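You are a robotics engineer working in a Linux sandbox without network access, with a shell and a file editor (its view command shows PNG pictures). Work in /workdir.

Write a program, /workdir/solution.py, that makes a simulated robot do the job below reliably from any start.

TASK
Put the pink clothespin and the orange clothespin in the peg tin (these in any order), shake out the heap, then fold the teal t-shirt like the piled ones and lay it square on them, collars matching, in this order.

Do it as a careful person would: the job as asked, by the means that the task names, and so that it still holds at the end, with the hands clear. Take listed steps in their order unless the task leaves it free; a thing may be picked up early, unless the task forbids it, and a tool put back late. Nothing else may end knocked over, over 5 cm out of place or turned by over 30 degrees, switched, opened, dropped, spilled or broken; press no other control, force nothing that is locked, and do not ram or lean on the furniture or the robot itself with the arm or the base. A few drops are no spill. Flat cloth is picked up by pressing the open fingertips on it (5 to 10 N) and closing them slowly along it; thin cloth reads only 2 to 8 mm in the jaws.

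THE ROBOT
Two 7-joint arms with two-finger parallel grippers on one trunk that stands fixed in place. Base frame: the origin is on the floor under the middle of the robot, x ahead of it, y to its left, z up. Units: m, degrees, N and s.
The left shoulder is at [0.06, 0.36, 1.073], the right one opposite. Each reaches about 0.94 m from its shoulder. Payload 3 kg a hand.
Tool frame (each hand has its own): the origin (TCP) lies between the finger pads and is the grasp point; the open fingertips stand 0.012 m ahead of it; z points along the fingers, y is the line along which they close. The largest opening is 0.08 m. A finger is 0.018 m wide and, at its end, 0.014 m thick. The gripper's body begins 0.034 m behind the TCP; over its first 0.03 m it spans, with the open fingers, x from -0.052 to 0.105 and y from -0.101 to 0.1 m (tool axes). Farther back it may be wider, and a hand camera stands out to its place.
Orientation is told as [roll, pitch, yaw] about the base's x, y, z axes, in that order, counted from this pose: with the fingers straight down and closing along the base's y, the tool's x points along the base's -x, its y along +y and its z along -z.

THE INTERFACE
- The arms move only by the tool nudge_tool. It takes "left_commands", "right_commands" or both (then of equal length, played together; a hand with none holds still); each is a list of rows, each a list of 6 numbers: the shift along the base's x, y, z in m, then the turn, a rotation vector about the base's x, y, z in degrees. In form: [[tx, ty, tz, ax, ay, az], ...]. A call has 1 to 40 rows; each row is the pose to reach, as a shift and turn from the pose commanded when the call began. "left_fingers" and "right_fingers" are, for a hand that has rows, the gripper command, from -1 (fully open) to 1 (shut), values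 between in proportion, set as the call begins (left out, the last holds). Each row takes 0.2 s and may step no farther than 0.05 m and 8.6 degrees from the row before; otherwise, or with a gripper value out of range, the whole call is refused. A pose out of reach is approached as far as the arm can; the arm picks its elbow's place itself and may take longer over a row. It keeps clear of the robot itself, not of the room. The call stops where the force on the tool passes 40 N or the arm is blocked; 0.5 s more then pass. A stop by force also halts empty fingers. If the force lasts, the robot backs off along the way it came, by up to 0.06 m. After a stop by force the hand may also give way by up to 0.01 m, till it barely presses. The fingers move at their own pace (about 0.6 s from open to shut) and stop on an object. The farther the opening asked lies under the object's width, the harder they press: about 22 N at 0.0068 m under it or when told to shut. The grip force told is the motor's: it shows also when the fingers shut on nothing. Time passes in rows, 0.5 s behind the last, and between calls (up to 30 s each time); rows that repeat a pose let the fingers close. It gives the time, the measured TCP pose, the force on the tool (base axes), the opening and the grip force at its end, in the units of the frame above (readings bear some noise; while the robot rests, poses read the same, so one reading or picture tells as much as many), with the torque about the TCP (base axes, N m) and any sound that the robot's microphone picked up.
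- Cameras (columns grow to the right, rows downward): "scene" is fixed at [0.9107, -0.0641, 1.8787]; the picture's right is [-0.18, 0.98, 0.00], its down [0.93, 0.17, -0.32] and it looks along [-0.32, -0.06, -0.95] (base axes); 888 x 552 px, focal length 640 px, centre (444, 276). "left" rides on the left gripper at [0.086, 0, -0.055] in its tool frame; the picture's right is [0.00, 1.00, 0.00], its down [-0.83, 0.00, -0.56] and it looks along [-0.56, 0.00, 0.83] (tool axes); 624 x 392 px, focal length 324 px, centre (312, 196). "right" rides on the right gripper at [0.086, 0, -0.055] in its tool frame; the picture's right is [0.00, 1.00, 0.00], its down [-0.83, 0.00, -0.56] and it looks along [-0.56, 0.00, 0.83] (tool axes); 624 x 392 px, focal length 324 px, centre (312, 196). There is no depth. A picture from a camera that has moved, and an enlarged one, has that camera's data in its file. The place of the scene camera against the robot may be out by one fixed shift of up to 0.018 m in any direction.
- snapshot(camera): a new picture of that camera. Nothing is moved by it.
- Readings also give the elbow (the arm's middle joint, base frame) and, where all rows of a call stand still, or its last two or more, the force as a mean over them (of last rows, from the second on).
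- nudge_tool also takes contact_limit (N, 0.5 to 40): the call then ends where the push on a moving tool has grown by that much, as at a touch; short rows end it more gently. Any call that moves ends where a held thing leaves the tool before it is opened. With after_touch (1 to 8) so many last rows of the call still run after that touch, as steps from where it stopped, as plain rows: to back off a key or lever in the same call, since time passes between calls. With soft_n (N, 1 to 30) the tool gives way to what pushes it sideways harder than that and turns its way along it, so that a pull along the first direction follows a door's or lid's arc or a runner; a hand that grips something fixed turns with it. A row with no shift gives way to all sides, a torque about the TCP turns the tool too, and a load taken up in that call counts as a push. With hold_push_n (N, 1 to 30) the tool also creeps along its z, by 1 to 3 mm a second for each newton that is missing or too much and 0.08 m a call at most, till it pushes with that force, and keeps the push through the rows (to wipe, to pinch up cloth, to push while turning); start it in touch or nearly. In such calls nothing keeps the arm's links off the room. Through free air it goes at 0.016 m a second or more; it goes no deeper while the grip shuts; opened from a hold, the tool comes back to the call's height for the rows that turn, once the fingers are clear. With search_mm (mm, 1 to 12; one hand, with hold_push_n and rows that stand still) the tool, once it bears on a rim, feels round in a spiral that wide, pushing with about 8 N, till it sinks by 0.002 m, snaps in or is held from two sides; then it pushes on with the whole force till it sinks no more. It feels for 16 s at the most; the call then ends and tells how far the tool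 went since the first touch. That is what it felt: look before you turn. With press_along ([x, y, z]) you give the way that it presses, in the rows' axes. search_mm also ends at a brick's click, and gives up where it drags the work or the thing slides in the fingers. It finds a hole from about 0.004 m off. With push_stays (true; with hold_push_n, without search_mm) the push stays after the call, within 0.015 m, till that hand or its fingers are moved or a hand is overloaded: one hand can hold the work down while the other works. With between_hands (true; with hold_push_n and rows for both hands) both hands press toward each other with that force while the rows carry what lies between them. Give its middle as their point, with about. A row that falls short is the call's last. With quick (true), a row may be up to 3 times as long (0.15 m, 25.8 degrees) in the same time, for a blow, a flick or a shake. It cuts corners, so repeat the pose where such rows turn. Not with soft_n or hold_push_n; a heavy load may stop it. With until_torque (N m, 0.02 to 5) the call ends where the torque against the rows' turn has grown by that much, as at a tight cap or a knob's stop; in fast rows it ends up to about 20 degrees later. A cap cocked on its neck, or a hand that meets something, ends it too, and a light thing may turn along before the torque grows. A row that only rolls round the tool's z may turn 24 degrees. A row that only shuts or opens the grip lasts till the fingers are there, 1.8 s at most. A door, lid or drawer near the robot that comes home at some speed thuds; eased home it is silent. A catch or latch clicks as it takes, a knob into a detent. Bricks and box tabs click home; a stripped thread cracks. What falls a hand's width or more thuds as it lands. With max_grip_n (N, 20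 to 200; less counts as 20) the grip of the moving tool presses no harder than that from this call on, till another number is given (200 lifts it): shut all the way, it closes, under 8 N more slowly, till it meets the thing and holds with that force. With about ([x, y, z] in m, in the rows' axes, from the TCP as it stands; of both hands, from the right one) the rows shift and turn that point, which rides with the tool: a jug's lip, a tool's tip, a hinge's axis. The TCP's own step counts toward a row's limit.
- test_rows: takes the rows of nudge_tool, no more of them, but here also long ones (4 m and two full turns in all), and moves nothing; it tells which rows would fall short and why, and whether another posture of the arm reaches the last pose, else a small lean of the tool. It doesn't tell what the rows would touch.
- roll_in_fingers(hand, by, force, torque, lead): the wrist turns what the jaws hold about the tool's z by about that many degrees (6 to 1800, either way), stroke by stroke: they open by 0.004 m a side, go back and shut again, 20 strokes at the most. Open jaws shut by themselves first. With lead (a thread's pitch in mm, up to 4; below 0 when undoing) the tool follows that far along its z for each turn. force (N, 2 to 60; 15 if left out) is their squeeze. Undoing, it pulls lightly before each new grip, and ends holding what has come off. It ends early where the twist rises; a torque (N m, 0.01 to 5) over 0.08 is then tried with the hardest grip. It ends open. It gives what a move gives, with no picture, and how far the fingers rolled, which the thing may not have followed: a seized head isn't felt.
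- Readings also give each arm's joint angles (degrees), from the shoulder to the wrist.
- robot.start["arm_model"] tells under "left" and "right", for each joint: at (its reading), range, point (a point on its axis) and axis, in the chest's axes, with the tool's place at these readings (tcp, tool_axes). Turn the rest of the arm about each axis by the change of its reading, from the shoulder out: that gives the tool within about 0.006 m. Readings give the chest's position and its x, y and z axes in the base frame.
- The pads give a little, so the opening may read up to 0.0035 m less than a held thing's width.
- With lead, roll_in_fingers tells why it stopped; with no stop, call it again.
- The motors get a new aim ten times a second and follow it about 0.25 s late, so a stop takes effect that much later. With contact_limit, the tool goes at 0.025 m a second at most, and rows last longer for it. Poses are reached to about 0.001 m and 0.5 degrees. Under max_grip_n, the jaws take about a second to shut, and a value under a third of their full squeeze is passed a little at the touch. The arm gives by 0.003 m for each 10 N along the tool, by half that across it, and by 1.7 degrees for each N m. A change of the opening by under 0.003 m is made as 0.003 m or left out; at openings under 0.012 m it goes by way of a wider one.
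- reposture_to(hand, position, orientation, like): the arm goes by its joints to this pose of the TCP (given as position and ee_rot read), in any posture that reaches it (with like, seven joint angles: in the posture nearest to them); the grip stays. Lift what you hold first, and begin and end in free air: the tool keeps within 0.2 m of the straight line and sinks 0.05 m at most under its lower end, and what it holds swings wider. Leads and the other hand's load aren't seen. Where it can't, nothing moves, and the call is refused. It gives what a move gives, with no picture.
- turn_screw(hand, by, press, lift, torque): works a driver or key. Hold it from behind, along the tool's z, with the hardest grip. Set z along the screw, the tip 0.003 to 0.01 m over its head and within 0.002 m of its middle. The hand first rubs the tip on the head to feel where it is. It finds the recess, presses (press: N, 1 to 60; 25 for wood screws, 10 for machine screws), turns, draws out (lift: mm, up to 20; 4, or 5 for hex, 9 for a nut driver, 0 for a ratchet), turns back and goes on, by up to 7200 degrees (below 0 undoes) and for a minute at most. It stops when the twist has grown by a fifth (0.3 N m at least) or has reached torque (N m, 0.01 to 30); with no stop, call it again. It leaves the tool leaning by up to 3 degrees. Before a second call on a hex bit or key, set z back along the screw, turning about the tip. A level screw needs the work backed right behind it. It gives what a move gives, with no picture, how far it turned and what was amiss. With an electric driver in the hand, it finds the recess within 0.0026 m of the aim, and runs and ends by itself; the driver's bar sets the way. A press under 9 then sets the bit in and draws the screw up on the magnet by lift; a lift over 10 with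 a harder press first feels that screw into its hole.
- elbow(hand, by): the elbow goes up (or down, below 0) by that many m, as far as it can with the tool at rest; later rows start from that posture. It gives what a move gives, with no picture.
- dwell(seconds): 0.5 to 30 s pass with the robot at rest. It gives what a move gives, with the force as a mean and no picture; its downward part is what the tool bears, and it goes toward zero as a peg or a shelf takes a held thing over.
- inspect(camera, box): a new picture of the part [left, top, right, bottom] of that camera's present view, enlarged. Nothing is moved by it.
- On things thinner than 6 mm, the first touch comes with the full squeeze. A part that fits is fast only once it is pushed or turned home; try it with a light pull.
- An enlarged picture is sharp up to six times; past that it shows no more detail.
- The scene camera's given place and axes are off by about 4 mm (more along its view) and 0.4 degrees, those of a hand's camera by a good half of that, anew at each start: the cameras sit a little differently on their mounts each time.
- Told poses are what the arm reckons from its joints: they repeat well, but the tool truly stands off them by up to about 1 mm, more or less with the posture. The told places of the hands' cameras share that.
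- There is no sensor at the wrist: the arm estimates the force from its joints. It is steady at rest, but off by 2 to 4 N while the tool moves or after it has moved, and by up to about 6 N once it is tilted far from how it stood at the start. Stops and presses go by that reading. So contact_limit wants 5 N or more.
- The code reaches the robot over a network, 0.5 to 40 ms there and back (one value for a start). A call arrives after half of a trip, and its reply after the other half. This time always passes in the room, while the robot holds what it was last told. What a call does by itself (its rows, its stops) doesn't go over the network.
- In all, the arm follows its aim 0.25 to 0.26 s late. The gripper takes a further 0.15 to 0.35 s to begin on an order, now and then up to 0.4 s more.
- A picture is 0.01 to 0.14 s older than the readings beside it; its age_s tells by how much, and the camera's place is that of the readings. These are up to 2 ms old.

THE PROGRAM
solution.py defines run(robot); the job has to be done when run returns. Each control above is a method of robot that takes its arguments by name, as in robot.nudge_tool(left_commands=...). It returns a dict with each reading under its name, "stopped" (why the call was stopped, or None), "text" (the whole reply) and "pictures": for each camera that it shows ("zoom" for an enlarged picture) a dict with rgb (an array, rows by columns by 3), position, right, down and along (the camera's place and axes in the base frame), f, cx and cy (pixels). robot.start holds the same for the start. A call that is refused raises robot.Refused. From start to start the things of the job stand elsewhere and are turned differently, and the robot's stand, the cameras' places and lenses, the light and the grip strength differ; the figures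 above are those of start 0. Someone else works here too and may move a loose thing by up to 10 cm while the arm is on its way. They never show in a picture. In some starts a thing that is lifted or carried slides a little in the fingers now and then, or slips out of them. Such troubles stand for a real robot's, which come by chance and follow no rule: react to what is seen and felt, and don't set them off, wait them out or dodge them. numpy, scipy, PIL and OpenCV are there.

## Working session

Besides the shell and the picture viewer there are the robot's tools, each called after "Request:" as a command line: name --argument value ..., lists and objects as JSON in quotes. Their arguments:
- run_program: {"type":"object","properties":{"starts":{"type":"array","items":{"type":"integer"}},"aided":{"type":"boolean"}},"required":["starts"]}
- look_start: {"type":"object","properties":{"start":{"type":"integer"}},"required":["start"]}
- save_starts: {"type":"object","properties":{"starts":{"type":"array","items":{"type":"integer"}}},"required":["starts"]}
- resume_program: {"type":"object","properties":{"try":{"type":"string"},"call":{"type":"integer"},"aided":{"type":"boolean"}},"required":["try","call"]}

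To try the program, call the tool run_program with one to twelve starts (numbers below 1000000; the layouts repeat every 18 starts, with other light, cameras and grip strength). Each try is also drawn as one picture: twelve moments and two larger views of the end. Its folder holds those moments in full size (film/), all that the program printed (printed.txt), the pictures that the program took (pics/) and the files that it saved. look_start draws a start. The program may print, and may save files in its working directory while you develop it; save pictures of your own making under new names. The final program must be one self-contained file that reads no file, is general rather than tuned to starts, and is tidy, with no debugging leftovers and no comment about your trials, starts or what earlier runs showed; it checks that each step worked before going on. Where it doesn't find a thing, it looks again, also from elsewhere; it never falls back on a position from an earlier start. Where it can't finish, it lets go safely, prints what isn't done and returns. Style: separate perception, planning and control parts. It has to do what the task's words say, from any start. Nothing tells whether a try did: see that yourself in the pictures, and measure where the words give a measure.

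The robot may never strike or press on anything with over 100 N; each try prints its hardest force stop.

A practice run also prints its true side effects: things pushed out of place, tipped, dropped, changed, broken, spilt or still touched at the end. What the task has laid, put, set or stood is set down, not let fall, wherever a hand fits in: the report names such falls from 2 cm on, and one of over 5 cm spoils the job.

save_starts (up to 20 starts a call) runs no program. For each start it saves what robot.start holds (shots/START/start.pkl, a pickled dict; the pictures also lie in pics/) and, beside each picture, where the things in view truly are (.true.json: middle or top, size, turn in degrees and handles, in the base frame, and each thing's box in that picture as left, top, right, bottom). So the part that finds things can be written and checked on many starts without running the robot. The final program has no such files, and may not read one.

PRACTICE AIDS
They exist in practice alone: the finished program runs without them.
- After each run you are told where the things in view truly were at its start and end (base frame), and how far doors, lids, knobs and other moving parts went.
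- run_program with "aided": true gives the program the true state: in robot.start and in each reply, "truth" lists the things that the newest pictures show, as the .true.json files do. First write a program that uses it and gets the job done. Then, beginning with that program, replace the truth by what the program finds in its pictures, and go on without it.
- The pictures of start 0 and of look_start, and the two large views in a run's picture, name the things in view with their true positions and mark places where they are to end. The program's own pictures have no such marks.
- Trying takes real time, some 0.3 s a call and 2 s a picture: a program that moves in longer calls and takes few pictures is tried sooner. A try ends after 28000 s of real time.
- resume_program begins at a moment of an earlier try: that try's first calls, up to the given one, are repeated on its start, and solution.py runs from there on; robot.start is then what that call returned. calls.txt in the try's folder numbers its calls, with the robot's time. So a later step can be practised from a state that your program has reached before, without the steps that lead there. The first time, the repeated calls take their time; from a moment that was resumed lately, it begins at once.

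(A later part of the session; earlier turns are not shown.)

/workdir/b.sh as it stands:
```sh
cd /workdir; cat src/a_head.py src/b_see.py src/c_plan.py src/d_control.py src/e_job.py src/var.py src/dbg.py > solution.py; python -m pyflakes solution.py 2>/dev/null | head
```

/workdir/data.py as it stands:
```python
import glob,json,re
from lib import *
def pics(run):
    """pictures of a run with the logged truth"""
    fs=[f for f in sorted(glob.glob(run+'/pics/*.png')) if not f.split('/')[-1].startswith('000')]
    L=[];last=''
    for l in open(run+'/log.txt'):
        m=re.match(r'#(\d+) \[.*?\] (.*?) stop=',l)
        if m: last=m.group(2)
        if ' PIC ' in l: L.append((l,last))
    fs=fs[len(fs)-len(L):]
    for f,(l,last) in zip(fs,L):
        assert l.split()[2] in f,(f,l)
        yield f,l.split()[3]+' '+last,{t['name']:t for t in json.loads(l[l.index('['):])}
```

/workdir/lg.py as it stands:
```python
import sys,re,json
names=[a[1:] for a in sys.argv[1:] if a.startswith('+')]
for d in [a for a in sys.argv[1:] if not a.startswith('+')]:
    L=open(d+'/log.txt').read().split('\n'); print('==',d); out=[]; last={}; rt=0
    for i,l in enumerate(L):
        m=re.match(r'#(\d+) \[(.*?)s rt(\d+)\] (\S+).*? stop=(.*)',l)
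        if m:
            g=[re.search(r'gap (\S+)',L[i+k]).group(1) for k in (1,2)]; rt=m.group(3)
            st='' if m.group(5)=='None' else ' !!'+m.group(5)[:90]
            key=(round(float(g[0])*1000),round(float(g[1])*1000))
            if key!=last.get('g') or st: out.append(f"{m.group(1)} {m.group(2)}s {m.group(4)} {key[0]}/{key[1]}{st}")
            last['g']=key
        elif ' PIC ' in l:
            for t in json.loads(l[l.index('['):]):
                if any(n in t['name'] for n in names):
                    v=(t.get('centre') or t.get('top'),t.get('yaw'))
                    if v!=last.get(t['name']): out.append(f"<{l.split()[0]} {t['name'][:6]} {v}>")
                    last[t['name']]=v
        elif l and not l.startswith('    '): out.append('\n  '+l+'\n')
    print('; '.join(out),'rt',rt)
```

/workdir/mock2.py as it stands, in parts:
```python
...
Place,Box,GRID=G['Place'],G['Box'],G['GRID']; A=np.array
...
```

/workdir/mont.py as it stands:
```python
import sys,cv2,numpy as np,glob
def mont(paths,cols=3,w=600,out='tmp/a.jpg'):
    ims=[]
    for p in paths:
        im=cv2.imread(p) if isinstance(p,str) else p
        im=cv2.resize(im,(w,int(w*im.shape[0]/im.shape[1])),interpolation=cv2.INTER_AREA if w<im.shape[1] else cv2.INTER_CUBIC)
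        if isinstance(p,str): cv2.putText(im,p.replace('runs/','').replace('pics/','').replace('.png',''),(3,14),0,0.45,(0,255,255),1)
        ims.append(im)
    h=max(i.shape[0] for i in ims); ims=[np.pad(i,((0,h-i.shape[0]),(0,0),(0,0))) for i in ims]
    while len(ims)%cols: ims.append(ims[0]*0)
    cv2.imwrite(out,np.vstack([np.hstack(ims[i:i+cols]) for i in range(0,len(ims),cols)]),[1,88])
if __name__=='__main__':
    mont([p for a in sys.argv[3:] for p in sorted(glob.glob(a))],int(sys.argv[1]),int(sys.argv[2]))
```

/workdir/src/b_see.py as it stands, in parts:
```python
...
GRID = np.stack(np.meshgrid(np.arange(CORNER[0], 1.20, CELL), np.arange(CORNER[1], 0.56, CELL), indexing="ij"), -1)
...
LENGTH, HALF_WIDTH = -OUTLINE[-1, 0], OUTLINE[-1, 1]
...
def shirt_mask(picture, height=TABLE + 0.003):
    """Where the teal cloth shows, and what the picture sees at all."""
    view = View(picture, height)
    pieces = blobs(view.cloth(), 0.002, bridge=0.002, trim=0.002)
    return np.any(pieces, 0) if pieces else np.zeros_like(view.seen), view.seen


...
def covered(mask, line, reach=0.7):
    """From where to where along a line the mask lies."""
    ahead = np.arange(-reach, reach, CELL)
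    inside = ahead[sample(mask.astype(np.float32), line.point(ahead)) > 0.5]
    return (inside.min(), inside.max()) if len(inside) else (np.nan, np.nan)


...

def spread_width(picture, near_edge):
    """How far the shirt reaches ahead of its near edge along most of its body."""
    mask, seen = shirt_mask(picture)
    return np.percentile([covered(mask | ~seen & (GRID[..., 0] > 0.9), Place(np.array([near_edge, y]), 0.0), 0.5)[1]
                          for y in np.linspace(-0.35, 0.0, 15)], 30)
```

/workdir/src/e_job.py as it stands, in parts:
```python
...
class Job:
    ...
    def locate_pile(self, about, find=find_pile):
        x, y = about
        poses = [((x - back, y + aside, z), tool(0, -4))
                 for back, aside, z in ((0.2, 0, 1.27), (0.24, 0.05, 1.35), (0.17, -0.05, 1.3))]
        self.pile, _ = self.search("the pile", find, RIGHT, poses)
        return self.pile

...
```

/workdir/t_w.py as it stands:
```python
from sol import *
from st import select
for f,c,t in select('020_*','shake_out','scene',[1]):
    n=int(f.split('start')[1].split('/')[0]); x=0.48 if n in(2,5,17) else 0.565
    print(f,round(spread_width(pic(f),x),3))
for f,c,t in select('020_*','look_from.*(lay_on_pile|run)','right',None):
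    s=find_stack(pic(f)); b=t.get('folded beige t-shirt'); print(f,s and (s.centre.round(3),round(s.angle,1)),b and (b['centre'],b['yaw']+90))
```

```bash
cd /workdir && python - <<'E'
s=open('src/b_see.py').read()
i=s.index('def spread_width')
s=s[:i]+'''def spread_width(picture, near_edge):
    """How far the shirt reaches ahead of its near edge along most of its body, as far as the picture tells."""
    mask, seen = shirt_mask(picture)
    bare = seen & ~mask & (GRID[..., 0] > near_edge + 0.25)
    widths = [covered(bare, Place(np.array([near_edge, y]), 0.0))[0] for y in np.linspace(-0.35, 0.0, 15)]
    return np.percentile(np.nan_to_num(widths, nan=2 * HALF_WIDTH), 30)
'''
open('src/b_see.py','w').write(s)
s=open('src/e_job.py').read()
s=s.replace("((0.2, 0, 1.27), (0.24, 0.05, 1.35), (0.17, -0.05, 1.3))","((0.2, 0, 1.27), (0.29, 0, 1.36), (0.17, -0.05, 1.3))")
open('src/e_job.py','w').write(s)
E
python t_w.py | head -7; sh b.sh; python mock2.py 5 | tail -1
```

```text
runs/020_start0/pics/161_scene.png 0.402
runs/020_start2/pics/128_scene.png 0.436
runs/020_start4/pics/142_scene.png 0.345
runs/020_start5/pics/143_scene.png 0.435
runs/020_start13/pics/148_scene.png 0.436
runs/020_start14/pics/157_scene.png 0.434
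runs/020_start17/pics/143_scene.png 0.434
time 207.0 {'put_pins_in_tin': 2, 'slide_pile': 56, 'take_lobe': 80, 'take_tail': 93, 'lay_diagonal': 100, 'take_shoulder': 111, 'shake_out': 117, 'take_waist': 130, 'lay_doubled': 148, 'take_fold_end': 160, 'take_collar_end': 171, 'lay_on_pile': 179}
```

Request:
run_program --starts '[0,1,2,3,4,5,7,8,9,13,14,17]' --aided true

```text
start 0: the program ran to its end; ended at 188 s after 129 calls; force stops 2, the hardest at 40 N; side effects: line pile was pushed out of place; picture: runs/021_start0/film.png
truly, at the start (base frame, m): pink clothespin middle [0.677, -0.593, 0.758], turned -98.0 degrees; peg tin inside top [0.658, 0.321, 0.754], turned -101.0 degrees; orange clothespin middle [0.78, -0.57, 0.758], turned -90.0 degrees; teal t-shirt middle [0.724, 0.005, 0.791], its own corners (two of the hem, then the upper outer ends) [[0.629, -0.008, 0.759], [0.732, 0.027, 0.751], [0.638, -0.102, 0.758], [0.649, 0.069, 0.751]], the middle of its top edge [0.83, -0.029, 0.754], 12% lying open; folded beige t-shirt middle [0.765, -0.399, 0.779], turned -87.0 degrees
truly, at the end (base frame, m): peg tin inside top [0.658, 0.321, 0.754], turned -101.0 degrees; orange clothespin middle [0.653, 0.298, 0.762], turned -97.0 degrees; teal t-shirt middle [0.624, 0.34, 0.77], its own corners (two of the hem, then the upper outer ends) [[0.526, 0.131, 0.675], [0.596, 0.369, 0.774], [0.894, 0.193, 0.76], [0.582, 0.262, 0.779]], the middle of its top edge [0.641, 0.288, 0.782], 24% lying open; folded beige t-shirt middle [0.662, -0.44, 0.779], turned -134.0 degrees; folded grey t-shirt middle [0.66, -0.437, 0.759], turned -135.0 degrees; peg tin middle [0.658, 0.321, 0.767], turned -101.0 degrees
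{'ahead': 0, 'delay': 0, 'fold': 'S', 'end': 'A', 'hold': 0.117}
lution.py", line 1048, in run
    try: _run(spy)
         ~~~~^^^^^
  File "solution.py", line 1007, in run
    job.take_shoulder()
    ~~~~~~~~~~~~~~~~~^^
  File "solution.py", line 879, in take_shoulder
    raise Trouble("the shoulder does not show")
<run_path>.Trouble: the shoulder does not show

start 1: the program ran to its end; ended at 177 s after 117 calls; force stops 2, the hardest at 40 N; side effects: line pile was pushed out of place; line tee is still touched; picture: runs/021_start1/film.png
truly, at the start (base frame, m): pink clothespin middle [0.633, -0.588, 0.758], turned -103.0 degrees; peg tin inside top [0.631, 0.297, 0.754], turned -87.0 degrees; orange clothespin middle [0.757, -0.592, 0.758], turned -94.0 degrees; teal t-shirt middle [0.724, 0.005, 0.791], its own corners (two of the hem, then the upper outer ends) [[0.629, -0.008, 0.759], [0.732, 0.027, 0.751], [0.638, -0.102, 0.758], [0.649, 0.069, 0.751]], the middle of its top edge [0.83, -0.029, 0.754], 12% lying open; peg tin middle [0.631, 0.297, 0.767], turned -87.0 degrees; folded beige t-shirt middle [0.765, -0.399, 0.779], turned -87.0 degrees
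truly, at the end (base frame, m): pink clothespin middle [0.627, 0.273, 0.762], turned -88.0 degrees; peg tin inside top [0.631, 0.298, 0.754], turned -87.0 degrees; orange clothespin middle [0.627, 0.316, 0.762], turned -86.0 degrees; teal t-shirt middle [0.629, 0.188, 1.012], its own corners (two of the hem, then the upper outer ends) [[0.621, 0.005, 0.754], [0.64, 0.231, 0.873], [0.627, 0.203, 1.444], [0.699, 0.199, 0.771]], the middle of its top edge [0.658, 0.118, 1.104], 9% lying open; peg tin middle [0.631, 0.298, 0.767], turned -87.0 degrees; folded beige t-shirt middle [0.666, -0.442, 0.779], turned -134.0 degrees; folded grey t-shirt middle [0.682, -0.444, 0.759], turned -134.0 degrees
{'ahead': 0.04, 'delay': 0, 'fold': 'S', 'end': 'A', 'hold': 0.117}
Trying again: the pink pin was missed
^^^^^^^^^^^^^^^^^^^^^^^^^^^^^^^^^^^^^^^^^^^^^^^^^^^^^^^^^^^
  File "solution.py", line 568, in travel
    raise Trouble(f"a move was stopped ({stopped})")
<run_path>.Trouble: a move was stopped (stopped in row 4 (right hand): the held thing left the tool; the commanded pose is now the measured one)

start 2: the program ran to its end; ended at 317 s after 193 calls; force stops 3, the hardest at 40 N; side effects: none; picture: runs/021_start2/film.png
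truly, at the start (base frame, m): pink clothespin middle [0.65, -0.58, 0.758], turned -80.0 degrees; peg tin inside top [0.659, 0.321, 0.754], turned -98.0 degrees; orange clothespin middle [0.763, -0.578, 0.758], turned -90.0 degrees; teal t-shirt middle [0.736, -0.025, 0.791], its own corners (two of the hem, then the upper outer ends) [[0.831, -0.012, 0.759], [0.728, -0.047, 0.751], [0.822, 0.082, 0.758], [0.811, -0.089, 0.751]], the middle of its top edge [0.63, 0.009, 0.754], 12% lying open; peg tin middle [0.659, 0.321, 0.767], turned -98.0 degrees
truly, at the end (base frame, m): pink clothespin middle [0.657, 0.345, 0.762], turned -100.0 degrees; peg tin inside top [0.659, 0.321, 0.754], turned -98.0 degrees; orange clothespin middle [0.656, 0.3, 0.762], turned -101.0 degrees; teal t-shirt middle [0.751, -0.38, 0.803], its own corners (two of the hem, then the upper outer ends) [[0.617, -0.396, 0.799], [0.648, -0.263, 0.78], [0.822, -0.344, 0.79], [0.859, -0.414, 0.809]], the middle of its top edge [0.967, -0.361, 0.792], 32% lying open; folded beige t-shirt middle [0.781, -0.39, 0.779], turned -83.0 degrees; folded grey t-shirt middle [0.787, -0.381, 0.759], turned -84.0 degrees
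{'ahead': 0, 'delay': 1, 'fold': 'S', 'end': 'A', 'hold': 0.117}

start 3: the program ran to its end; ended at 313 s after 191 calls; force stops 1, the hardest at 40 N; side effects: line pile was pushed out of place; picture: runs/021_start3/film.png
truly, at the start (base frame, m): pink clothespin middle [0.632, -0.586, 0.758], turned -86.0 degrees; peg tin inside top [0.659, 0.318, 0.754], turned -68.0 degrees; orange clothespin middle [0.747, -0.575, 0.758], turned -91.0 degrees; teal t-shirt middle [0.724, 0.005, 0.791], its own corners (two of the hem, then the upper outer ends) [[0.629, -0.008, 0.759], [0.732, 0.027, 0.751], [0.638, -0.102, 0.758], [0.649, 0.069, 0.751]], the middle of its top edge [0.83, -0.029, 0.754], 12% lying open; folded beige t-shirt middle [0.765, -0.399, 0.779], turned -87.0 degrees; folded grey t-shirt middle [0.77, -0.405, 0.759], turned -90.0 degrees; peg tin middle [0.659, 0.318, 0.767], turned -68.0 degrees
truly, at the end (base frame, m): pink clothespin middle [0.661, 0.298, 0.762], turned -70.0 degrees; peg tin inside top [0.659, 0.318, 0.754], turned -68.0 degrees; orange clothespin middle [0.65, 0.338, 0.762], turned -71.0 degrees; teal t-shirt middle [0.684, -0.408, 0.807], its own corners (two of the hem, then the upper outer ends) [[0.8, -0.477, 0.792], [0.737, -0.425, 0.812], [0.772, -0.397, 0.79], [0.673, -0.479, 0.805]], the middle of its top edge [0.814, -0.546, 0.796], 25% lying open; folded beige t-shirt middle [0.664, -0.43, 0.779], turned -133.0 degrees; folded grey t-shirt middle [0.658, -0.426, 0.759], turned -134.0 degrees
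{'ahead': 0, 'delay': 0, 'fold': 'T', 'end': 'T', 'hold': 0.128}
^^^^
  File "solution.py", line 1011, in run
    job.bring_pile(home, 0.025, 10, find_stack)
    ~~~~~~~~~~~~~~^^^^^^^^^^^^^^^^^^^^^^^^^^^^^
  File "solution.py", line 805, in bring_pile
    raise Trouble("the pile did not slide as it should")
<run_path>.Trouble: the pile did not slide as it should

start 4: the program ran to its end; ended at 312 s after 199 calls; force stops 2, the hardest at 40 N; side effects: none; picture: runs/021_start4/film.png
truly, at the start (base frame, m): pink clothespin middle [0.643, -0.592, 0.758], turned -82.0 degrees; peg tin inside top [0.682, 0.314, 0.754], turned -106.0 degrees; orange clothespin middle [0.74, -0.591, 0.758], turned -93.0 degrees; teal t-shirt middle [0.736, -0.025, 0.791], its own corners (two of the hem, then the upper outer ends) [[0.831, -0.012, 0.759], [0.728, -0.047, 0.751], [0.822, 0.082, 0.758], [0.811, -0.089, 0.751]], the middle of its top edge [0.63, 0.009, 0.754], 12% lying open; folded beige t-shirt middle [0.76, -0.366, 0.779], turned -88.0 degrees; folded grey t-shirt middle [0.766, -0.373, 0.759], turned -91.0 degrees
truly, at the end (base frame, m): pink clothespin middle [0.683, 0.332, 0.762], turned -104.0 degrees; peg tin inside top [0.682, 0.314, 0.754], turned -106.0 degrees; orange clothespin middle [0.676, 0.29, 0.762], turned -104.0 degrees; teal t-shirt middle [0.745, -0.346, 0.808], its own corners (two of the hem, then the upper outer ends) [[0.882, -0.293, 0.792], [0.799, -0.266, 0.802], [0.809, -0.28, 0.79], [0.796, -0.397, 0.799]], the middle of its top edge [0.94, -0.337, 0.792], 25% lying open; folded beige t-shirt middle [0.753, -0.369, 0.779], turned -87.0 degrees; folded grey t-shirt middle [0.76, -0.369, 0.759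], turned -88.0 degrees
{'ahead': 0.04, 'delay': 0, 'fold': 'T', 'end': 'T', 'hold': 0.128}

start 5: the program ran to its end; ended at 318 s after 204 calls; force stops 1, the hardest at 40 N; side effects: none; picture: runs/021_start5/film.png
truly, at the start (base frame, m): pink clothespin middle [0.664, -0.587, 0.758], turned -85.0 degrees; peg tin inside top [0.679, 0.298, 0.754], turned -84.0 degrees; orange clothespin middle [0.772, -0.595, 0.758], turned -84.0 degrees; teal t-shirt middle [0.736, -0.025, 0.791], its own corners (two of the hem, then the upper outer ends) [[0.831, -0.012, 0.759], [0.728, -0.047, 0.751], [0.822, 0.082, 0.758], [0.811, -0.089, 0.751]], the middle of its top edge [0.63, 0.009, 0.754], 12% lying open; folded beige t-shirt middle [0.765, -0.399, 0.779], turned -87.0 degrees; folded grey t-shirt middle [0.77, -0.405, 0.759], turned -90.0 degrees; peg tin middle [0.679, 0.298, 0.767], turned -84.0 degrees
truly, at the end (base frame, m): pink clothespin middle [0.676, 0.277, 0.762], turned -86.0 degrees; peg tin inside top [0.679, 0.298, 0.754], turned -84.0 degrees; orange clothespin middle [0.675, 0.318, 0.762], turned -87.0 degrees; teal t-shirt middle [0.782, -0.372, 0.803], its own corners (two of the hem, then the upper outer ends) [[0.606, -0.488, 0.787], [0.638, -0.267, 0.777], [0.858, -0.28, 0.79], [0.856, -0.417, 0.799]], the middle of its top edge [0.986, -0.408, 0.751], 29% lying open; folded beige t-shirt middle [0.779, -0.4, 0.779], turned -87.0 degrees; folded grey t-shirt middle [0.776, -0.399, 0.759], turned -87.0 degrees
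{'ahead': 0, 'delay': 1, 'fold': 'T', 'end': 'T', 'hold': 0.128}
Trying again: the pink pin was missed

start 7: the program ran to its end; ended at 316 s after 188 calls; force stops 2, the hardest at 40 N; side effects: none; picture: runs/021_start7/film.png
truly, at the start (base frame, m): pink clothespin middle [0.642, -0.59, 0.758], turned -80.0 degrees; peg tin inside top [0.639, 0.294, 0.754], turned -74.0 degrees; orange clothespin middle [0.75, -0.579, 0.758], turned -81.0 degrees; teal t-shirt middle [0.724, 0.005, 0.791], its own corners (two of the hem, then the upper outer ends) [[0.629, -0.008, 0.759], [0.732, 0.027, 0.751], [0.638, -0.102, 0.758], [0.649, 0.069, 0.751]], the middle of its top edge [0.83, -0.029, 0.754], 12% lying open; folded beige t-shirt middle [0.762, -0.393, 0.779], turned -88.0 degrees; folded grey t-shirt middle [0.769, -0.4, 0.759], turned -91.0 degrees
truly, at the end (base frame, m): pink clothespin middle [0.639, 0.275, 0.762], turned -75.0 degrees; peg tin inside top [0.639, 0.294, 0.754], turned -74.0 degrees; orange clothespin middle [0.633, 0.316, 0.762], turned -75.0 degrees; teal t-shirt middle [0.773, -0.384, 0.804], its own corners (two of the hem, then the upper outer ends) [[0.906, -0.297, 0.791], [0.91, -0.389, 0.79], [0.834, -0.338, 0.79], [0.828, -0.416, 0.803]], the middle of its top edge [0.939, -0.365, 0.79], 26% lying open; folded beige t-shirt middle [0.761, -0.394, 0.779], turned -87.0 degrees; folded grey t-shirt middle [0.764, -0.392, 0.759], turned -88.0 degrees
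{'ahead': 0, 'delay': 0, 'fold': 'S', 'end': 'B', 'hold': 0.117}

start 8: the program ran to its end; ended at 363 s after 224 calls; force stops 3, the hardest at 40 N; side effects: none; picture: runs/021_start8/film.png
truly, at the start (base frame, m): pink clothespin middle [0.657, -0.573, 0.758], turned -93.0 degrees; peg tin inside top [0.678, 0.317, 0.754], turned -120.0 degrees; orange clothespin middle [0.774, -0.589, 0.758], turned -88.0 degrees; teal t-shirt middle [0.736, -0.025, 0.791], its own corners (two of the hem, then the upper outer ends) [[0.831, -0.012, 0.759], [0.728, -0.047, 0.751], [0.822, 0.082, 0.758], [0.811, -0.089, 0.751]], the middle of its top edge [0.63, 0.009, 0.754], 12% lying open; peg tin middle [0.678, 0.317, 0.767], turned -120.0 degrees
truly, at the end (base frame, m): pink clothespin middle [0.682, 0.338, 0.762], turned -120.0 degrees; peg tin inside top [0.678, 0.317, 0.754], turned -120.0 degrees; orange clothespin middle [0.668, 0.298, 0.762], turned -120.0 degrees; teal t-shirt middle [0.737, -0.419, 0.802], its own corners (two of the hem, then the upper outer ends) [[0.538, -0.308, 0.726], [0.757, -0.28, 0.795], [0.812, -0.507, 0.79], [0.767, -0.501, 0.809]], the middle of its top edge [0.91, -0.498, 0.791], 34% lying open; folded beige t-shirt middle [0.742, -0.424, 0.779], turned -120.0 degrees; folded grey t-shirt middle [0.752, -0.421, 0.759], turned -120.0 degrees
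{'ahead': 0.04, 'delay': 0, 'fold': 'S', 'end': 'B', 'hold': 0.117}
Trying again: the pink pin was missed
^^^^
  File "solution.py", line 1011, in run
    job.bring_pile(home, 0.025, 10, find_stack)
    ~~~~~~~~~~~~~~^^^^^^^^^^^^^^^^^^^^^^^^^^^^^
  File "solution.py", line 805, in bring_pile
    raise Trouble("the pile did not slide as it should")
<run_path>.Trouble: the pile did not slide as it should

start 9: the program ran to its end; ended at 256 s after 151 calls; force stops 1, the hardest at 40 N; side effects: line pile was pushed out of place; line tee is still touched; picture: runs/021_start9/film.png
truly, at the start (base frame, m): pink clothespin middle [0.673, -0.58, 0.758], turned -90.0 degrees; peg tin inside top [0.645, 0.303, 0.754], turned -101.0 degrees; orange clothespin middle [0.775, -0.579, 0.758], turned -86.0 degrees; teal t-shirt middle [0.724, 0.005, 0.791], its own corners (two of the hem, then the upper outer ends) [[0.629, -0.008, 0.759], [0.732, 0.027, 0.751], [0.638, -0.102, 0.758], [0.649, 0.069, 0.751]], the middle of its top edge [0.83, -0.029, 0.754], 12% lying open; folded beige t-shirt middle [0.753, -0.388, 0.779], turned -87.0 degrees; folded grey t-shirt middle [0.758, -0.393, 0.759], turned -90.0 degrees
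truly, at the end (base frame, m): pink clothespin middle [0.644, 0.324, 0.762], turned -101.0 degrees; peg tin inside top [0.645, 0.303, 0.754], turned -101.0 degrees; orange clothespin middle [0.64, 0.282, 0.762], turned -102.0 degrees; teal t-shirt middle [0.627, -0.136, 0.781], its own corners (two of the hem, then the upper outer ends) [[0.689, 0.061, 0.755], [0.743, -0.289, 0.751], [0.766, -0.351, 0.797], [0.626, 0.123, 0.751]], the middle of its top edge [0.81, -0.122, 0.752], 45% lying open; peg tin middle [0.645, 0.303, 0.767], turned -101.0 degrees; folded beige t-shirt middle [0.658, -0.435, 0.779], turned -135.0 degrees; folded grey t-shirt middle [0.649, -0.437, 0.759], turned -137.0 degrees
{'ahead': 0, 'delay': 1, 'fold': 'S', 'end': 'B', 'hold': 0.117}
^^^^^^^^^^^^^^^^^^^^^^^^^^^^^^^^^^^^^^^^^^^^^^^^^^^^^^^^^^^
  File "solution.py", line 568, in travel
    raise Trouble(f"a move was stopped ({stopped})")
<run_path>.Trouble: a move was stopped (stopped in row 3 (right hand): the held thing left the tool; the commanded pose is now the measured one)

start 13: the program ran to its end; ended at 327 s after 209 calls; force stops 4, the hardest at 40 N; side effects: none; picture: runs/021_start13/film.png
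truly, at the start (base frame, m): pink clothespin middle [0.658, -0.577, 0.758], turned -90.0 degrees; peg tin inside top [0.657, 0.295, 0.754], turned -120.0 degrees; orange clothespin middle [0.763, -0.59, 0.758], turned -82.0 degrees; teal t-shirt middle [0.736, -0.025, 0.791], its own corners (two of the hem, then the upper outer ends) [[0.831, -0.012, 0.759], [0.728, -0.047, 0.751], [0.822, 0.082, 0.758], [0.811, -0.089, 0.751]], the middle of its top edge [0.63, 0.009, 0.754], 12% lying open; folded beige t-shirt middle [0.765, -0.399, 0.779], turned -87.0 degrees; folded grey t-shirt middle [0.77, -0.405, 0.759], turned -90.0 degrees
truly, at the end (base frame, m): pink clothespin middle [0.663, 0.313, 0.762], turned -121.0 degrees; peg tin inside top [0.657, 0.295, 0.754], turned -120.0 degrees; orange clothespin middle [0.645, 0.275, 0.762], turned -122.0 degrees; teal t-shirt middle [0.766, -0.412, 0.807], its own corners (two of the hem, then the upper outer ends) [[0.873, -0.418, 0.801], [0.76, -0.378, 0.801], [0.824, -0.354, 0.79], [0.804, -0.454, 0.809]], the middle of its top edge [0.95, -0.387, 0.775], 26% lying open; folded beige t-shirt middle [0.75, -0.409, 0.779], turned -90.0 degrees; folded grey t-shirt middle [0.755, -0.414, 0.759], turned -92.0 degrees
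{'ahead': 0, 'delay': 0, 'fold': 'T', 'end': 'A', 'hold': 0.117}

start 14: the program ran to its end; ended at 331 s after 211 calls; force stops 4, the hardest at 40 N; side effects: line pile was pushed out of place; picture: runs/021_start14/film.png
truly, at the start (base frame, m): pink clothespin middle [0.648, -0.595, 0.758], turned -94.0 degrees; peg tin inside top [0.673, 0.291, 0.754], turned -62.0 degrees; orange clothespin middle [0.76, -0.597, 0.758], turned -90.0 degrees; teal t-shirt middle [0.736, -0.025, 0.791], its own corners (two of the hem, then the upper outer ends) [[0.831, -0.012, 0.759], [0.728, -0.047, 0.751], [0.822, 0.082, 0.758], [0.811, -0.089, 0.751]], the middle of its top edge [0.63, 0.009, 0.754], 12% lying open; folded beige t-shirt middle [0.765, -0.399, 0.779], turned -87.0 degrees
truly, at the end (base frame, m): pink clothespin middle [0.682, 0.265, 0.762], turned -57.0 degrees; peg tin inside top [0.673, 0.291, 0.754], turned -62.0 degrees; orange clothespin middle [0.662, 0.297, 0.762], turned -62.0 degrees; teal t-shirt middle [0.684, -0.375, 0.797], its own corners (two of the hem, then the upper outer ends) [[0.543, -0.301, 0.666], [0.651, -0.207, 0.757], [0.768, -0.423, 0.79], [0.733, -0.487, 0.801]], the middle of its top edge [0.839, -0.533, 0.821], 31% lying open; folded beige t-shirt middle [0.709, -0.427, 0.779], turned -127.0 degrees; folded grey t-shirt middle [0.707, -0.422, 0.759], turned -127.0 degrees
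{'ahead': 0.04, 'delay': 0, 'fold': 'T', 'end': 'A', 'hold': 0.117}
^^^^
  File "solution.py", line 1011, in run
    job.bring_pile(home, 0.025, 10, find_stack)
    ~~~~~~~~~~~~~~^^^^^^^^^^^^^^^^^^^^^^^^^^^^^
  File "solution.py", line 805, in bring_pile
    raise Trouble("the pile did not slide as it should")
<run_path>.Trouble: the pile did not slide as it should

start 17: the program ran to its end; ended at 335 s after 204 calls; force stops 2, the hardest at 40 N; side effects: none; picture: runs/021_start17/film.png
truly, at the start (base frame, m): pink clothespin middle [0.649, -0.581, 0.758], turned -94.0 degrees; peg tin inside top [0.642, 0.323, 0.754], turned -105.0 degrees; orange clothespin middle [0.771, -0.591, 0.758], turned -98.0 degrees; teal t-shirt middle [0.736, -0.025, 0.791], its own corners (two of the hem, then the upper outer ends) [[0.831, -0.012, 0.759], [0.728, -0.047, 0.751], [0.822, 0.082, 0.758], [0.811, -0.089, 0.751]], the middle of its top edge [0.63, 0.009, 0.754], 12% lying open; peg tin middle [0.642, 0.323, 0.767], turned -105.0 degrees
truly, at the end (base frame, m): pink clothespin middle [0.642, 0.341, 0.762], turned -104.0 degrees; peg tin inside top [0.642, 0.323, 0.754], turned -105.0 degrees; orange clothespin middle [0.634, 0.3, 0.762], turned -102.0 degrees; teal t-shirt middle [0.777, -0.375, 0.805], its own corners (two of the hem, then the upper outer ends) [[0.933, -0.285, 0.788], [0.928, -0.372, 0.791], [0.791, -0.346, 0.79], [0.838, -0.397, 0.799]], the middle of its top edge [0.936, -0.402, 0.805], 25% lying open; folded beige t-shirt middle [0.768, -0.402, 0.779], turned -87.0 degrees; folded grey t-shirt middle [0.781, -0.393, 0.759], turned -86.0 degrees
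{'ahead': 0, 'delay': 1, 'fold': 'T', 'end': 'A', 'hold': 0.117}
```

```bash
cd /workdir && python lg.py runs/021_start{0,1,2,3,4,5} | cut -c1-900
```

```text
== runs/021_start0

  VARIANT {'ahead': 0, 'delay': 0, 'fold': 'S', 'end': 'A', 'hold': 0.117}
; 2 1.3s look_from:644 80/80; 11 7.0s pick_pin:724 80/28; 15 11.6s pick_pin:738 80/14; 19 19.9s lay_pin:763 80/14 !!stopped in row 1 (right hand): the force on the tool changed by as much as was asked; the ; 20 21.9s lay_pin:764 80/32; 25 28.1s pick_pin:724 28/32; 29 32.5s pick_pin:738 14/32; 34 38.5s lay_pin:763 14/32 !!stopped in row 1 (left hand): the force on the tool changed by as much as was asked; the c; 35 39.7s lay_pin:764 26/32; 41 45.3s pick_pin:724 26/28; 44 48.1s pick_pin:735 26/28 !!stopped in row 1 (right hand): the force on the tool changed by as much as was asked; the ; 47 50.4s draw_pin_aside:751 26/0; 52 56.1s pick_pin:724 26/28; 56 60.7s pick_pin:738 26/14; 60 69.4s lay_pin:763 26/14 !!stopped in row 1 (right hand): the force on the tool changed by as much as was asked; the ; 61 71.2s lay_pin:764 26/32; 66 78.4s pick_pin:724 29/32; 70 82.8s pick_pin:738 14/32; 75 88.7
  CLASP -0.12
; 82 97.9s slide_pile:790 4/80; 85 102.3s slide_pile:793 4/80 !!stopped in row 5 (right hand): the force on the tool passed its limit at 40 N (the reading; 
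  PILE [0.7309, -0.4114] -6.5819
; 
  CLASP -0.12
; 
  PILE [0.6288, -0.4158] -45.0
; 
  CLASP -0.16
; 103 130.7s slide_pile:793 5/80; 104 132.9s slide_pile:795 4/80; 
  PILE [0.6589, -0.4387] -43.8767
; 
  LOBE [0.6494, -0.1228] 61.4441 -186.2992
; 111 142.9s pinch:814 44/80; 114 152.3s pinch:817 7/80; 115 158.9s take_lobe:847 4/80; 
  TAIL [0.63, -0.0472] 91.8306
; 119 165.6s pinch:814 4/55; 122 170.4s pinch:817 4/26 !!stopped in row 1 (right hand): the force on the tool passed its limit at 40 N (the reading; 123 174.5s lay_diagonal:864 4/0; 
  STRETCH 0.8285
; 126 184.4s lay_diagonal:870 50/0; 
  NECK [0.7112, 0.451] 55.726 0.0072
; 
  Traceback (most recent call last):
; 
    File "solution.py", line 1048, in run
; 
    File "solution.py", line 1007, in run
; 
    File "solution.py", line 879, in take_shoulder
; 
  <run_path>.Trouble: the shoulder does not show
 rt 1656
== runs/021_start1

  VARIANT {'ahead': 0.04, 'delay': 0, 'fold': 'S', 'end': 'A', 'hold': 0.117}
; 2 1.4s look_from:644 80/80; 11 7.3s pick_pin:724 80/28; 15 12.6s pick_pin:738 80/14; 19 21.7s lay_pin:763 80/14 !!stopped in row 1 (right hand): the force on the tool changed by as much as was asked; the ; 20 23.8s lay_pin:764 80/32; 25 31.8s pick_pin:724 28/32; 29 38.2s pick_pin:738 0/32; 30 39.3s pick_pin:742 28/32; 39 50.8s pick_pin:738 14/32; 45 57.7s lay_pin:764 26/32; 51 63.9s pick_pin:724 26/28; 55 69.9s pick_pin:738 26/14; 60 79.6s lay_pin:764 26/32; 65 86.6s pick_pin:724 29/32; 69 91.7s pick_pin:738 14/32; 74 97.7s lay_pin:763 14/32 !!stopped in row 1 (left hand): the force on the tool changed by as much as was asked; the c; 75 99.0s lay_pin:764 26/32; 
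  CLASP -0.12
; 81 107.2s slide_pile:790 3/79; 83 110.9s slide_pile:792 3/80; 84 112.9s slide_pile:793 3/80 !!stopped in row 8 (right hand): the force on the tool passed its limit at 40 N (the reading; 85 115.2s slide_pile:795 3/79; 
  PILE [0.7033, -0.4221] -18.435
; 
  CLASP -0.12
; 
  PILE [0.6315, -0.42] -43.8309
; 
  CLASP -0.16
; 98 140.5s slide_pile:793 2/79; 99 142.8s slide_pile:795 3/79; 
  PILE [0.6652, -0.4438] -44.5993
; 
  LOBE [0.6534, -0.1238] 59.3658 -186.207
; 106 152.4s pinch:814 44/79; 108 156.4s pinch:817 4/79; 
  TAIL [0.621, -0.029] 94.9872
; 113 170.4s pinch:814 4/56; 116 175.3s pinch:817 4/24 !!stopped in row 1 (right hand): the force on the tool passed its limit at 40 N (the reading; 117 176.7s lay_diagonal:864 4/0 !!stopped in row 4 (right hand): the held thing left the tool; the commanded pose is now the; 
  Traceback (most recent call last):
; 
    File "solution.py", line 1048, in run
; 
    File "solution.py", line 1006, in run
; 
    File "solution.py", line 864, in lay_diagonal
; 
    File "solution.py", line 568, in travel
; 
  <run_path>.Trouble: a move was stopped (stopped in row 4 (right hand): the held thing left the tool; the commanded pose is now the measured one)
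 rt 1190
== runs/021_start2

  VARIANT {'ahead': 0, 'delay': 1, 'fold': 'S', 'end': 'A', 'hold': 0.117}
; 2 1.6s look_from:644 80/80; 11 7.7s pick_pin:724 80/28; 14 11.3s pick_pin:735 80/28 !!stopped in row 1 (right hand): the force on the tool changed by as much as was asked; the ; 15 13.0s pick_pin:738 80/14; 19 20.7s lay_pin:763 80/14 !!stopped in row 1 (right hand): the force on the tool changed by as much as was asked; the ; 20 21.8s lay_pin:764 80/32; 25 28.5s pick_pin:724 28/32; 29 33.6s pick_pin:738 14/32; 34 39.6s lay_pin:763 14/32 !!stopped in row 1 (left hand): the force on the tool changed by as much as was asked; the c; 35 40.9s lay_pin:764 26/32; 41 47.2s pick_pin:724 26/28; 45 52.1s pick_pin:738 26/14; 50 62.5s lay_pin:764 26/32; 55 69.0s pick_pin:724 28/32; 59 74.1s pick_pin:738 14/32; 64 80.2s lay_pin:763 14/32 !!stopped in row 1 (left hand): the force on the tool changed by as much as was asked; the c; 65 81.5s lay_pin:764 26/32; 
  CLASP -0.12
; 71 88.9s slide_pile:790 5/80; 73 92.1s slide_pile:792 6/80; 74 94.3s slide_pile:793 5/80 !!stopped in row 9 (right hand): the force on the tool passed its limit at 40 N (the reading; 
  PILE [0.6914, -0.4232] -23.3254
; 
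  CLASP -0.12
; 80 105.0s slide_pile:792 6/80; 82 109.5s slide_pile:795 5/80; 
  PILE [0.629, -0.4156] -44.6569
; 
  CLASP -0.16
; 88 120.0s slide_pile:793 6/80; 89 121.5s slide_pile:795 5/80; 
  PILE [0.6592, -0.4386] -43.2643
; 
  LOBE [0.7998, 0.1047] -114.4284 4.1718
; 96 130.1s pinch:814 45/80; 99 136.1s pinch:817 5/80; 
  TAIL [0.592, -0.0098] 69.2224
; 104 148.8s pinch:814 5/55; 106 156.2s pinch:817 5/6; 107 160.3s lay_diagonal:864 5/4; 108 162.9s stretch:831 5/4 !!stopped in row 2 (left hand): the force on the tool changed by as much as was asked; the c; 
  STRETCH 0.7311
; 110 168.1s lay_diagonal:870 49/4; 
  NECK [0.7939, 0.1992] 124.8374 0.0018
; 114 173.8s pinch:814 40/4; 116 181.2s pinch:817 3/4; 118 187.8s stretch:831 3/4 !!stopped in row 2 (left hand): the force on the tool changed by as much as was asked; the c; 
  STRETCH 0.5755
; 
  WIDTH 0.4224
; 124 196.3s let_go:824 35/35; 
  NECKFIT [0.7468, 0.1338] 89.4038 0.0011
; 
  CROSS [0.7432, -0.2011] -1.8748 [0.7402, -0.4841] 84.2894 [-0.216, 0.216] -0.1863 0.1519
; 132 210.6s pinch:814 45/35; 133 213.2s press:576 44/35; 134 215.1s pinch:817 2/35; 135 216.2s pinch:814 2/45; 137 223.6s pinch:817 2/7; 138 227.5s lay_doubled:930 2/3; 
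  SPAN 0.3391
; 
  STRETCH 0.3783
; 143 236.7s let_go:824 35/3; 
  FOLDEDGE [0.5744, 0.0586] -0.008 -0.091
; 149 246.0s pinch:817 3/3; 151 248.6s let_go:824 3/40; 
  NECKFIT [0.821, -0.1607] 2.1383 0.0035
; 155 254.5s pinch:814 3/55; 157 261.9s pinch:817 3/6; 
  ENDGAP 0.0057
; 158 264.0s lay_on_pile:976 3/5; 
  SPAN 0.2688
; 159 265.3s stretch:831 3/3 !!stopped in row 1 (left hand): the force on the tool changed by as much as was asked; the c; 
  STRETCH 0.2871
; 164 274.1s lay_on_pile:987 45/45; 
  CLASP -0.16
; 170 281.9s slide_pile:790 4/80; 172 285.5s slide_pile:792 4/79; 173 286.5s slide_pile:793 4/80 !!stopped in row 3 (right hand): the force on the tool passed its limit at 40 N (the reading; 
  PILE [0.6691, -0.4221] -43.172
; 
  CLASP -0.155
; 182 298.8s slide_pile:793 4/80 !!stopped in row 3 (right hand): the force on the tool passed its limit at 40 N (the reading; 
  PILE [0.6902, -0.4175] -39.6107
; 
  CLASP -0.155
; 
  PILE [0.7511, -0.3821] 1.4441
 rt 3880
== runs/021_start3

  VARIANT {'ahead': 0, 'delay': 0, 'fold': 'T', 'end': 'T', 'hold': 0.128}
; 2 1.4s look_from:644 80/80; 11 7.2s pick_pin:724 80/28; 15 12.2s pick_pin:738 80/14; 19 20.7s lay_pin:763 80/14 !!stopped in row 1 (right hand): the force on the tool changed by as much as was asked; the ; 20 22.7s lay_pin:764 80/32; 25 29.1s pick_pin:724 28/32; 29 34.3s pick_pin:738 14/32; 34 40.1s lay_pin:763 14/32 !!stopped in row 1 (left hand): the force on the tool changed by as much as was asked; the c; 35 41.5s lay_pin:764 26/32; 41 46.9s pick_pin:724 26/28; 44 50.3s pick_pin:735 26/28 !!stopped in row 1 (right hand): the force on the tool changed by as much as was asked; the ; 45 52.4s pick_pin:738 26/13; 49 60.3s lay_pin:763 26/13 !!stopped in row 1 (right hand): the force on the tool changed by as much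 as was asked; the ; 50 61.6s lay_pin:764 26/32; 55 67.8s pick_pin:724 29/32; 59 73.1s pick_pin:738 14/32; 64 79.0s lay_pin:763 14/32 !!stopped in row 1 (left hand): the force o
  CLASP -0.125
; 71 87.9s slide_pile:790 4/80; 
  PILE [0.6235, -0.4068] -45.5907
; 
  CLASP -0.16
; 80 105.2s slide_pile:792 5/80; 82 109.8s slide_pile:795 4/80; 
  PILE [0.6598, -0.4331] -44.6649
; 
  LOBE [0.6535, -0.1195] 55.8974 -188.3664
; 89 120.0s pinch:814 45/80; 92 126.2s pinch:817 4/80; 
  TAIL [0.643, 0.0075] 90.3981
; 97 141.3s pinch:814 4/55; 99 145.7s pinch:817 4/5; 101 152.5s stretch:831 4/5 !!stopped in row 2 (right hand): the force on the tool changed by as much as was asked; the ; 
  STRETCH 0.7344
; 103 157.7s lay_diagonal:870 50/5; 
  NECK [0.8057, 0.1825] 124.1921 0.0025
; 107 163.4s pinch:814 40/5; 109 170.8s pinch:817 4/5; 111 176.6s stretch:831 4/5 !!stopped in row 2 (right hand): the force on the tool changed by as much as was asked; the ; 
  STRETCH 0.5659
; 113 181.2s shake_out:892 3/5; 
  WIDTH 0.4128
; 117 184.3s let_go:824 35/35; 
  NECKFIT [0.7612, 0.1388] 82.8903 0.0008
; 
  CROSS [0.7184, -0.1827] -7.043 [0.6822, -0.4543] 83.1572 [-0.21, 0.234] -0.1626 0.1779
; 125 197.0s pinch:814 44/35; 128 202.9s pinch:817 3/35; 129 204.2s pinch:814 3/45; 132 213.6s pinch:817 3/6; 133 217.5s lay_doubled:930 3/3; 
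  SPAN 0.3409
; 134 219.2s stretch:831 3/3 !!stopped in row 1 (right hand): the force on the tool changed by as much as was asked; the ; 
  STRETCH 0.3789
; 138 227.4s let_go:824 35/3; 
  FOLDEDGE [0.5746, 0.0403] -0.01 -0.056
; 142 232.4s pinch:814 41/3; 143 234.3s press:576 40/3; 144 239.9s pinch:817 3/3; 146 243.2s let_go:824 3/40; 
  NECKFIT [0.8046, -0.149] -1.893 0.0011
; 152 254.2s pinch:817 3/5; 
  ENDGAP 0.0049
; 153 259.1s lay_on_pile:976 2/5; 
  SPAN 0.2648
; 154 260.6s stretch:831 2/5 !!stopped in row 1 (right hand): the force on the tool changed by as much as was asked; the ; 
  STRETCH 0.2894
; 159 268.9s lay_on_pile:987 44/45; 
  CLASP -0.16
; 165 278.5s slide_pile:790 3/80; 168 282.4s slide_pile:793 3/79 !!stopped in row 2 (right hand): the force on the tool passed its limit at 40 N (the reading; 169 284.7s slide_pile:795 3/80; 
  PILE [0.6859, -0.4356] -43.9584
; 
  CLASP -0.16
; 
  PILE [0.6878, -0.4342] -43.8309
; 
  CLASP -0.16
; 
  PILE [0.6855, -0.4353] -43.4926
; 
  Traceback (most recent call last):
; 
    File "solution.py", line 1048, in run
; 
    File "solution.py", line 1011, in run
; 
    File "solution.py", line 805, in bring_pile
; 
  <run_path>.Trouble: the pile did not slide as it should
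 rt 3747
== runs/021_start4

  VARIANT {'ahead': 0.04, 'delay': 0, 'fold': 'T', 'end': 'T', 'hold': 0.128}
; 2 1.4s look_from:644 80/80; 11 7.2s pick_pin:724 80/28; 15 12.1s pick_pin:738 80/14; 19 18.6s lay_pin:763 80/14 !!stopped in row 1 (right hand): the force on the tool changed by as much as was asked; the ; 20 19.9s lay_pin:764 80/32; 31 31.5s pick_pin:724 28/32; 35 36.6s pick_pin:738 14/32; 41 44.0s lay_pin:764 26/32; 47 50.2s pick_pin:724 26/28; 51 55.0s pick_pin:738 26/14; 55 61.8s lay_pin:763 26/14 !!stopped in row 1 (right hand): the force on the tool changed by as much as was asked; the ; 56 63.1s lay_pin:764 26/32; 71 80.1s pick_pin:738 14/32; 76 86.5s lay_pin:763 14/32 !!stopped in row 1 (left hand): the force on the tool changed by as much as was asked; the c; 77 87.8s lay_pin:764 26/32; 
  CLASP -0.12
; 83 95.1s slide_pile:790 4/80; 85 98.2s slide_pile:792 5/80; 87 102.6s slide_pile:795 4/80; 
  PILE [0.626, -0.4125] -46.7357
; 
  CLASP -0.16
; 92 110.7s slide_pile:792 5/80; 94 116.0s slide_pile:795 4/80; 
  PILE [0.6585, -0.4362] -43.3819
; 
  LOBE [0.7998, 0.1013] -115.4794 3.8983
; 101 124.2s pinch:814 44/80; 103 128.7s pinch:817 5/80; 
  TAIL [0.638, -0.0747] 97.3934
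; 108 140.3s pinch:814 5/55; 110 144.4s pinch:817 5/5; 111 148.6s lay_diagonal:864 5/4; 112 151.5s stretch:831 5/4 !!stopped in row 2 (right hand): the force on the tool changed by as much as was asked; the ; 
  STRETCH 0.7479
; 114 157.3s lay_diagonal:870 50/4; 
  NECK [0.7816, 0.2108] 125.3916 0.0024
; 118 162.8s pinch:814 40/4; 121 167.7s pinch:817 2/4; 123 173.8s stretch:831 2/4 !!stopped in row 2 (right hand): the force on the tool changed by as much as was asked; the ; 
  STRETCH 0.5899
; 
  WIDTH 0.4324
; 129 182.5s let_go:824 35/35; 
  NECKFIT [0.7383, 0.1319] 89.7509 0.0014
; 
  CROSS [0.7368, -0.202] -0.5051 [0.7356, -0.4841] 88.727 [-0.218, 0.232] -0.1798 0.1582
; 137 195.6s pinch:814 45/35; 140 201.3s pinch:817 3/35; 141 203.2s pinch:814 3/45; 143 210.7s pinch:817 3/7; 144 214.9s lay_doubled:930 2/3; 
  SPAN 0.3369
; 
  STRETCH 0.3762
; 149 224.8s let_go:824 35/3; 
  FOLDEDGE [0.5741, 0.0506] -0.008 -0.068
; 153 229.8s pinch:814 40/3; 155 237.3s pinch:817 5/3; 156 239.2s take_fold_end:952 4/3; 157 240.5s let_go:824 4/40; 
  NECKFIT [0.8076, -0.1467] -1.4741 0.0023
; 163 252.2s pinch:817 4/5; 
  ENDGAP 0.0049
; 
  SPAN 0.2663
; 165 258.7s stretch:831 2/5 !!stopped in row 1 (left hand): the force on the tool changed by as much as was asked; the c; 
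  STRETCH 0.2948
; 170 267.6s lay_on_pile:987 45/44; 
  CLASP -0.16
; 176 276.5s slide_pile:790 3/79; 178 279.6s slide_pile:792 4/80; 179 280.7s slide_pile:793 3/80 !!stopped in row 4 (right hand): the force on the tool passed its limit at 40 N (the reading; 180 283.0s slide_pile:795 3/79; 
  PILE [0.689, -0.4312] -35.1807
; 
  CLASP -0.15
; 186 291.1s slide_pile:791 3/80; 187 292.9s slide_pile:792 4/80; 188 295.0s slide_pile:793 3/79 !!stopped in row 8 (right hand): the force on the tool passed its limit at 40 N (the reading; 
  PILE [0.7413, -0.3983] -13.5704
; 
  CLASP -0.12
; 194 304.9s slide_pile:792 3/80; 196 309.5s slide_pile:795 3/79; 
  PILE [0.7614, -0.3671] 7.7218
 rt 3800
== runs/021_start5

  VARIANT {'ahead': 0, 'delay': 1, 'fold': 'T', 'end': 'T', 'hold': 0.128}
; 2 1.3s look_from:644 80/80; 11 7.3s pick_pin:724 80/28; 15 11.8s pick_pin:738 80/0; 16 13.1s pick_pin:742 80/28; 27 23.8s pick_pin:738 80/14; 31 31.0s lay_pin:763 80/14 !!stopped in row 1 (right hand): the force on the tool changed by as much as was asked; the ; 32 33.1s lay_pin:764 80/32; 43 44.7s pick_pin:724 28/32; 47 49.2s pick_pin:738 14/32; 53 56.4s lay_pin:764 26/32; 59 62.3s pick_pin:724 26/28; 63 66.8s pick_pin:738 26/14; 67 73.7s lay_pin:763 26/14 !!stopped in row 1 (right hand): the force on the tool changed by as much as was asked; the ; 68 75.1s lay_pin:764 26/32; 79 86.1s pick_pin:724 29/32; 83 90.6s pick_pin:738 14/32; 88 97.2s lay_pin:763 14/32 !!stopped in row 1 (left hand): the force on the tool changed by as much as was asked; the c; 89 98.5s lay_pin:764 26/32; 
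  CLASP -0.125
; 95 106.0s slide_pile:790 4/80; 
  PILE [0.624, -0.4125] -45.6662
; 
  CLASP -0.16
; 105 124.8s slide_pile:793 5/80; 106 127.1s slide_pile:795 4/80; 
  PILE [0.6584, -0.4368] -43.0021
; 
  LOBE [0.8045, 0.1025] -119.1618 1.954
; 113 137.0s pinch:814 45/80; 116 142.6s pinch:817 6/80; 
  TAIL [0.619, -0.0672] 95.5009
; 121 155.7s pinch:814 6/55; 124 162.9s pinch:817 6/5; 126 169.7s stretch:831 6/5 !!stopped in row 2 (right hand): the force on the tool changed by as much as was asked; the ; 
  STRETCH 0.7359
; 128 176.7s lay_diagonal:870 50/5; 
  NECK [0.784, 0.1998] 125.5257 0.0034
; 132 182.3s pinch:814 40/5; 135 191.7s pinch:817 4/5; 136 194.8s shake_out:885 2/5; 137 197.8s stretch:831 2/5 !!stopped in row 2 (right hand): the force on the tool changed by as much as was asked; the ; 
  STRETCH 0.5917
; 
  WIDTH 0.4444
; 143 206.6s let_go:824 35/35; 
  NECKFIT [0.7819, 0.1286] 85.7461 0.0007
; 
  CROSS [0.7563, -0.2119] -4.4152 [0.7346, -0.4997] 85.1009 [-0.238, 0.216] -0.1999 0.1391
; 151 221.0s pinch:814 45/35; 154 227.4s pinch:817 3/35; 155 228.5s pinch:814 3/45; 157 236.0s pinch:817 3/9; 158 239.9s lay_doubled:930 2/3; 
  SPAN 0.3405
; 
  STRETCH 0.3798
; 160 243.6s lay_doubled:933 3/3; 163 249.3s let_go:824 34/3; 
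  FOLDEDGE [0.5745, 0.0519] -0.012 -0.076
; 167 254.3s pinch:814 40/3; 169 257.4s pinch:817 4/3; 171 259.9s let_go:824 4/40; 
  NECKFIT [0.8508, -0.1852] -14.017 0.005
; 177 271.2s pinch:817 4/4; 
  ENDGAP 0.0039
; 
  SPAN 0.3053
; 179 277.4s stretch:831 3/4; 
  STRETCH 0.3436
; 184 286.0s lay_on_pile:987 45/45; 
  CLASP -0.155
; 190 294.9s slide_pile:790 4/80; 193 301.1s slide_pile:793 4/80 !!stopped in row 9 (right hand): the force on the tool passed its limit at 40 N (the reading; 
  PILE [0.7291, -0.4118] -13.9248
; 
  CLASP -0.125
; 
  PILE [0.7824, -0.394] 0.0
 rt 3751
```

```bash
cd /workdir && python fin.py '021_*' 'look_from.*lay_on_pile' right 0 0.001 5
```

```text
(no output)
```

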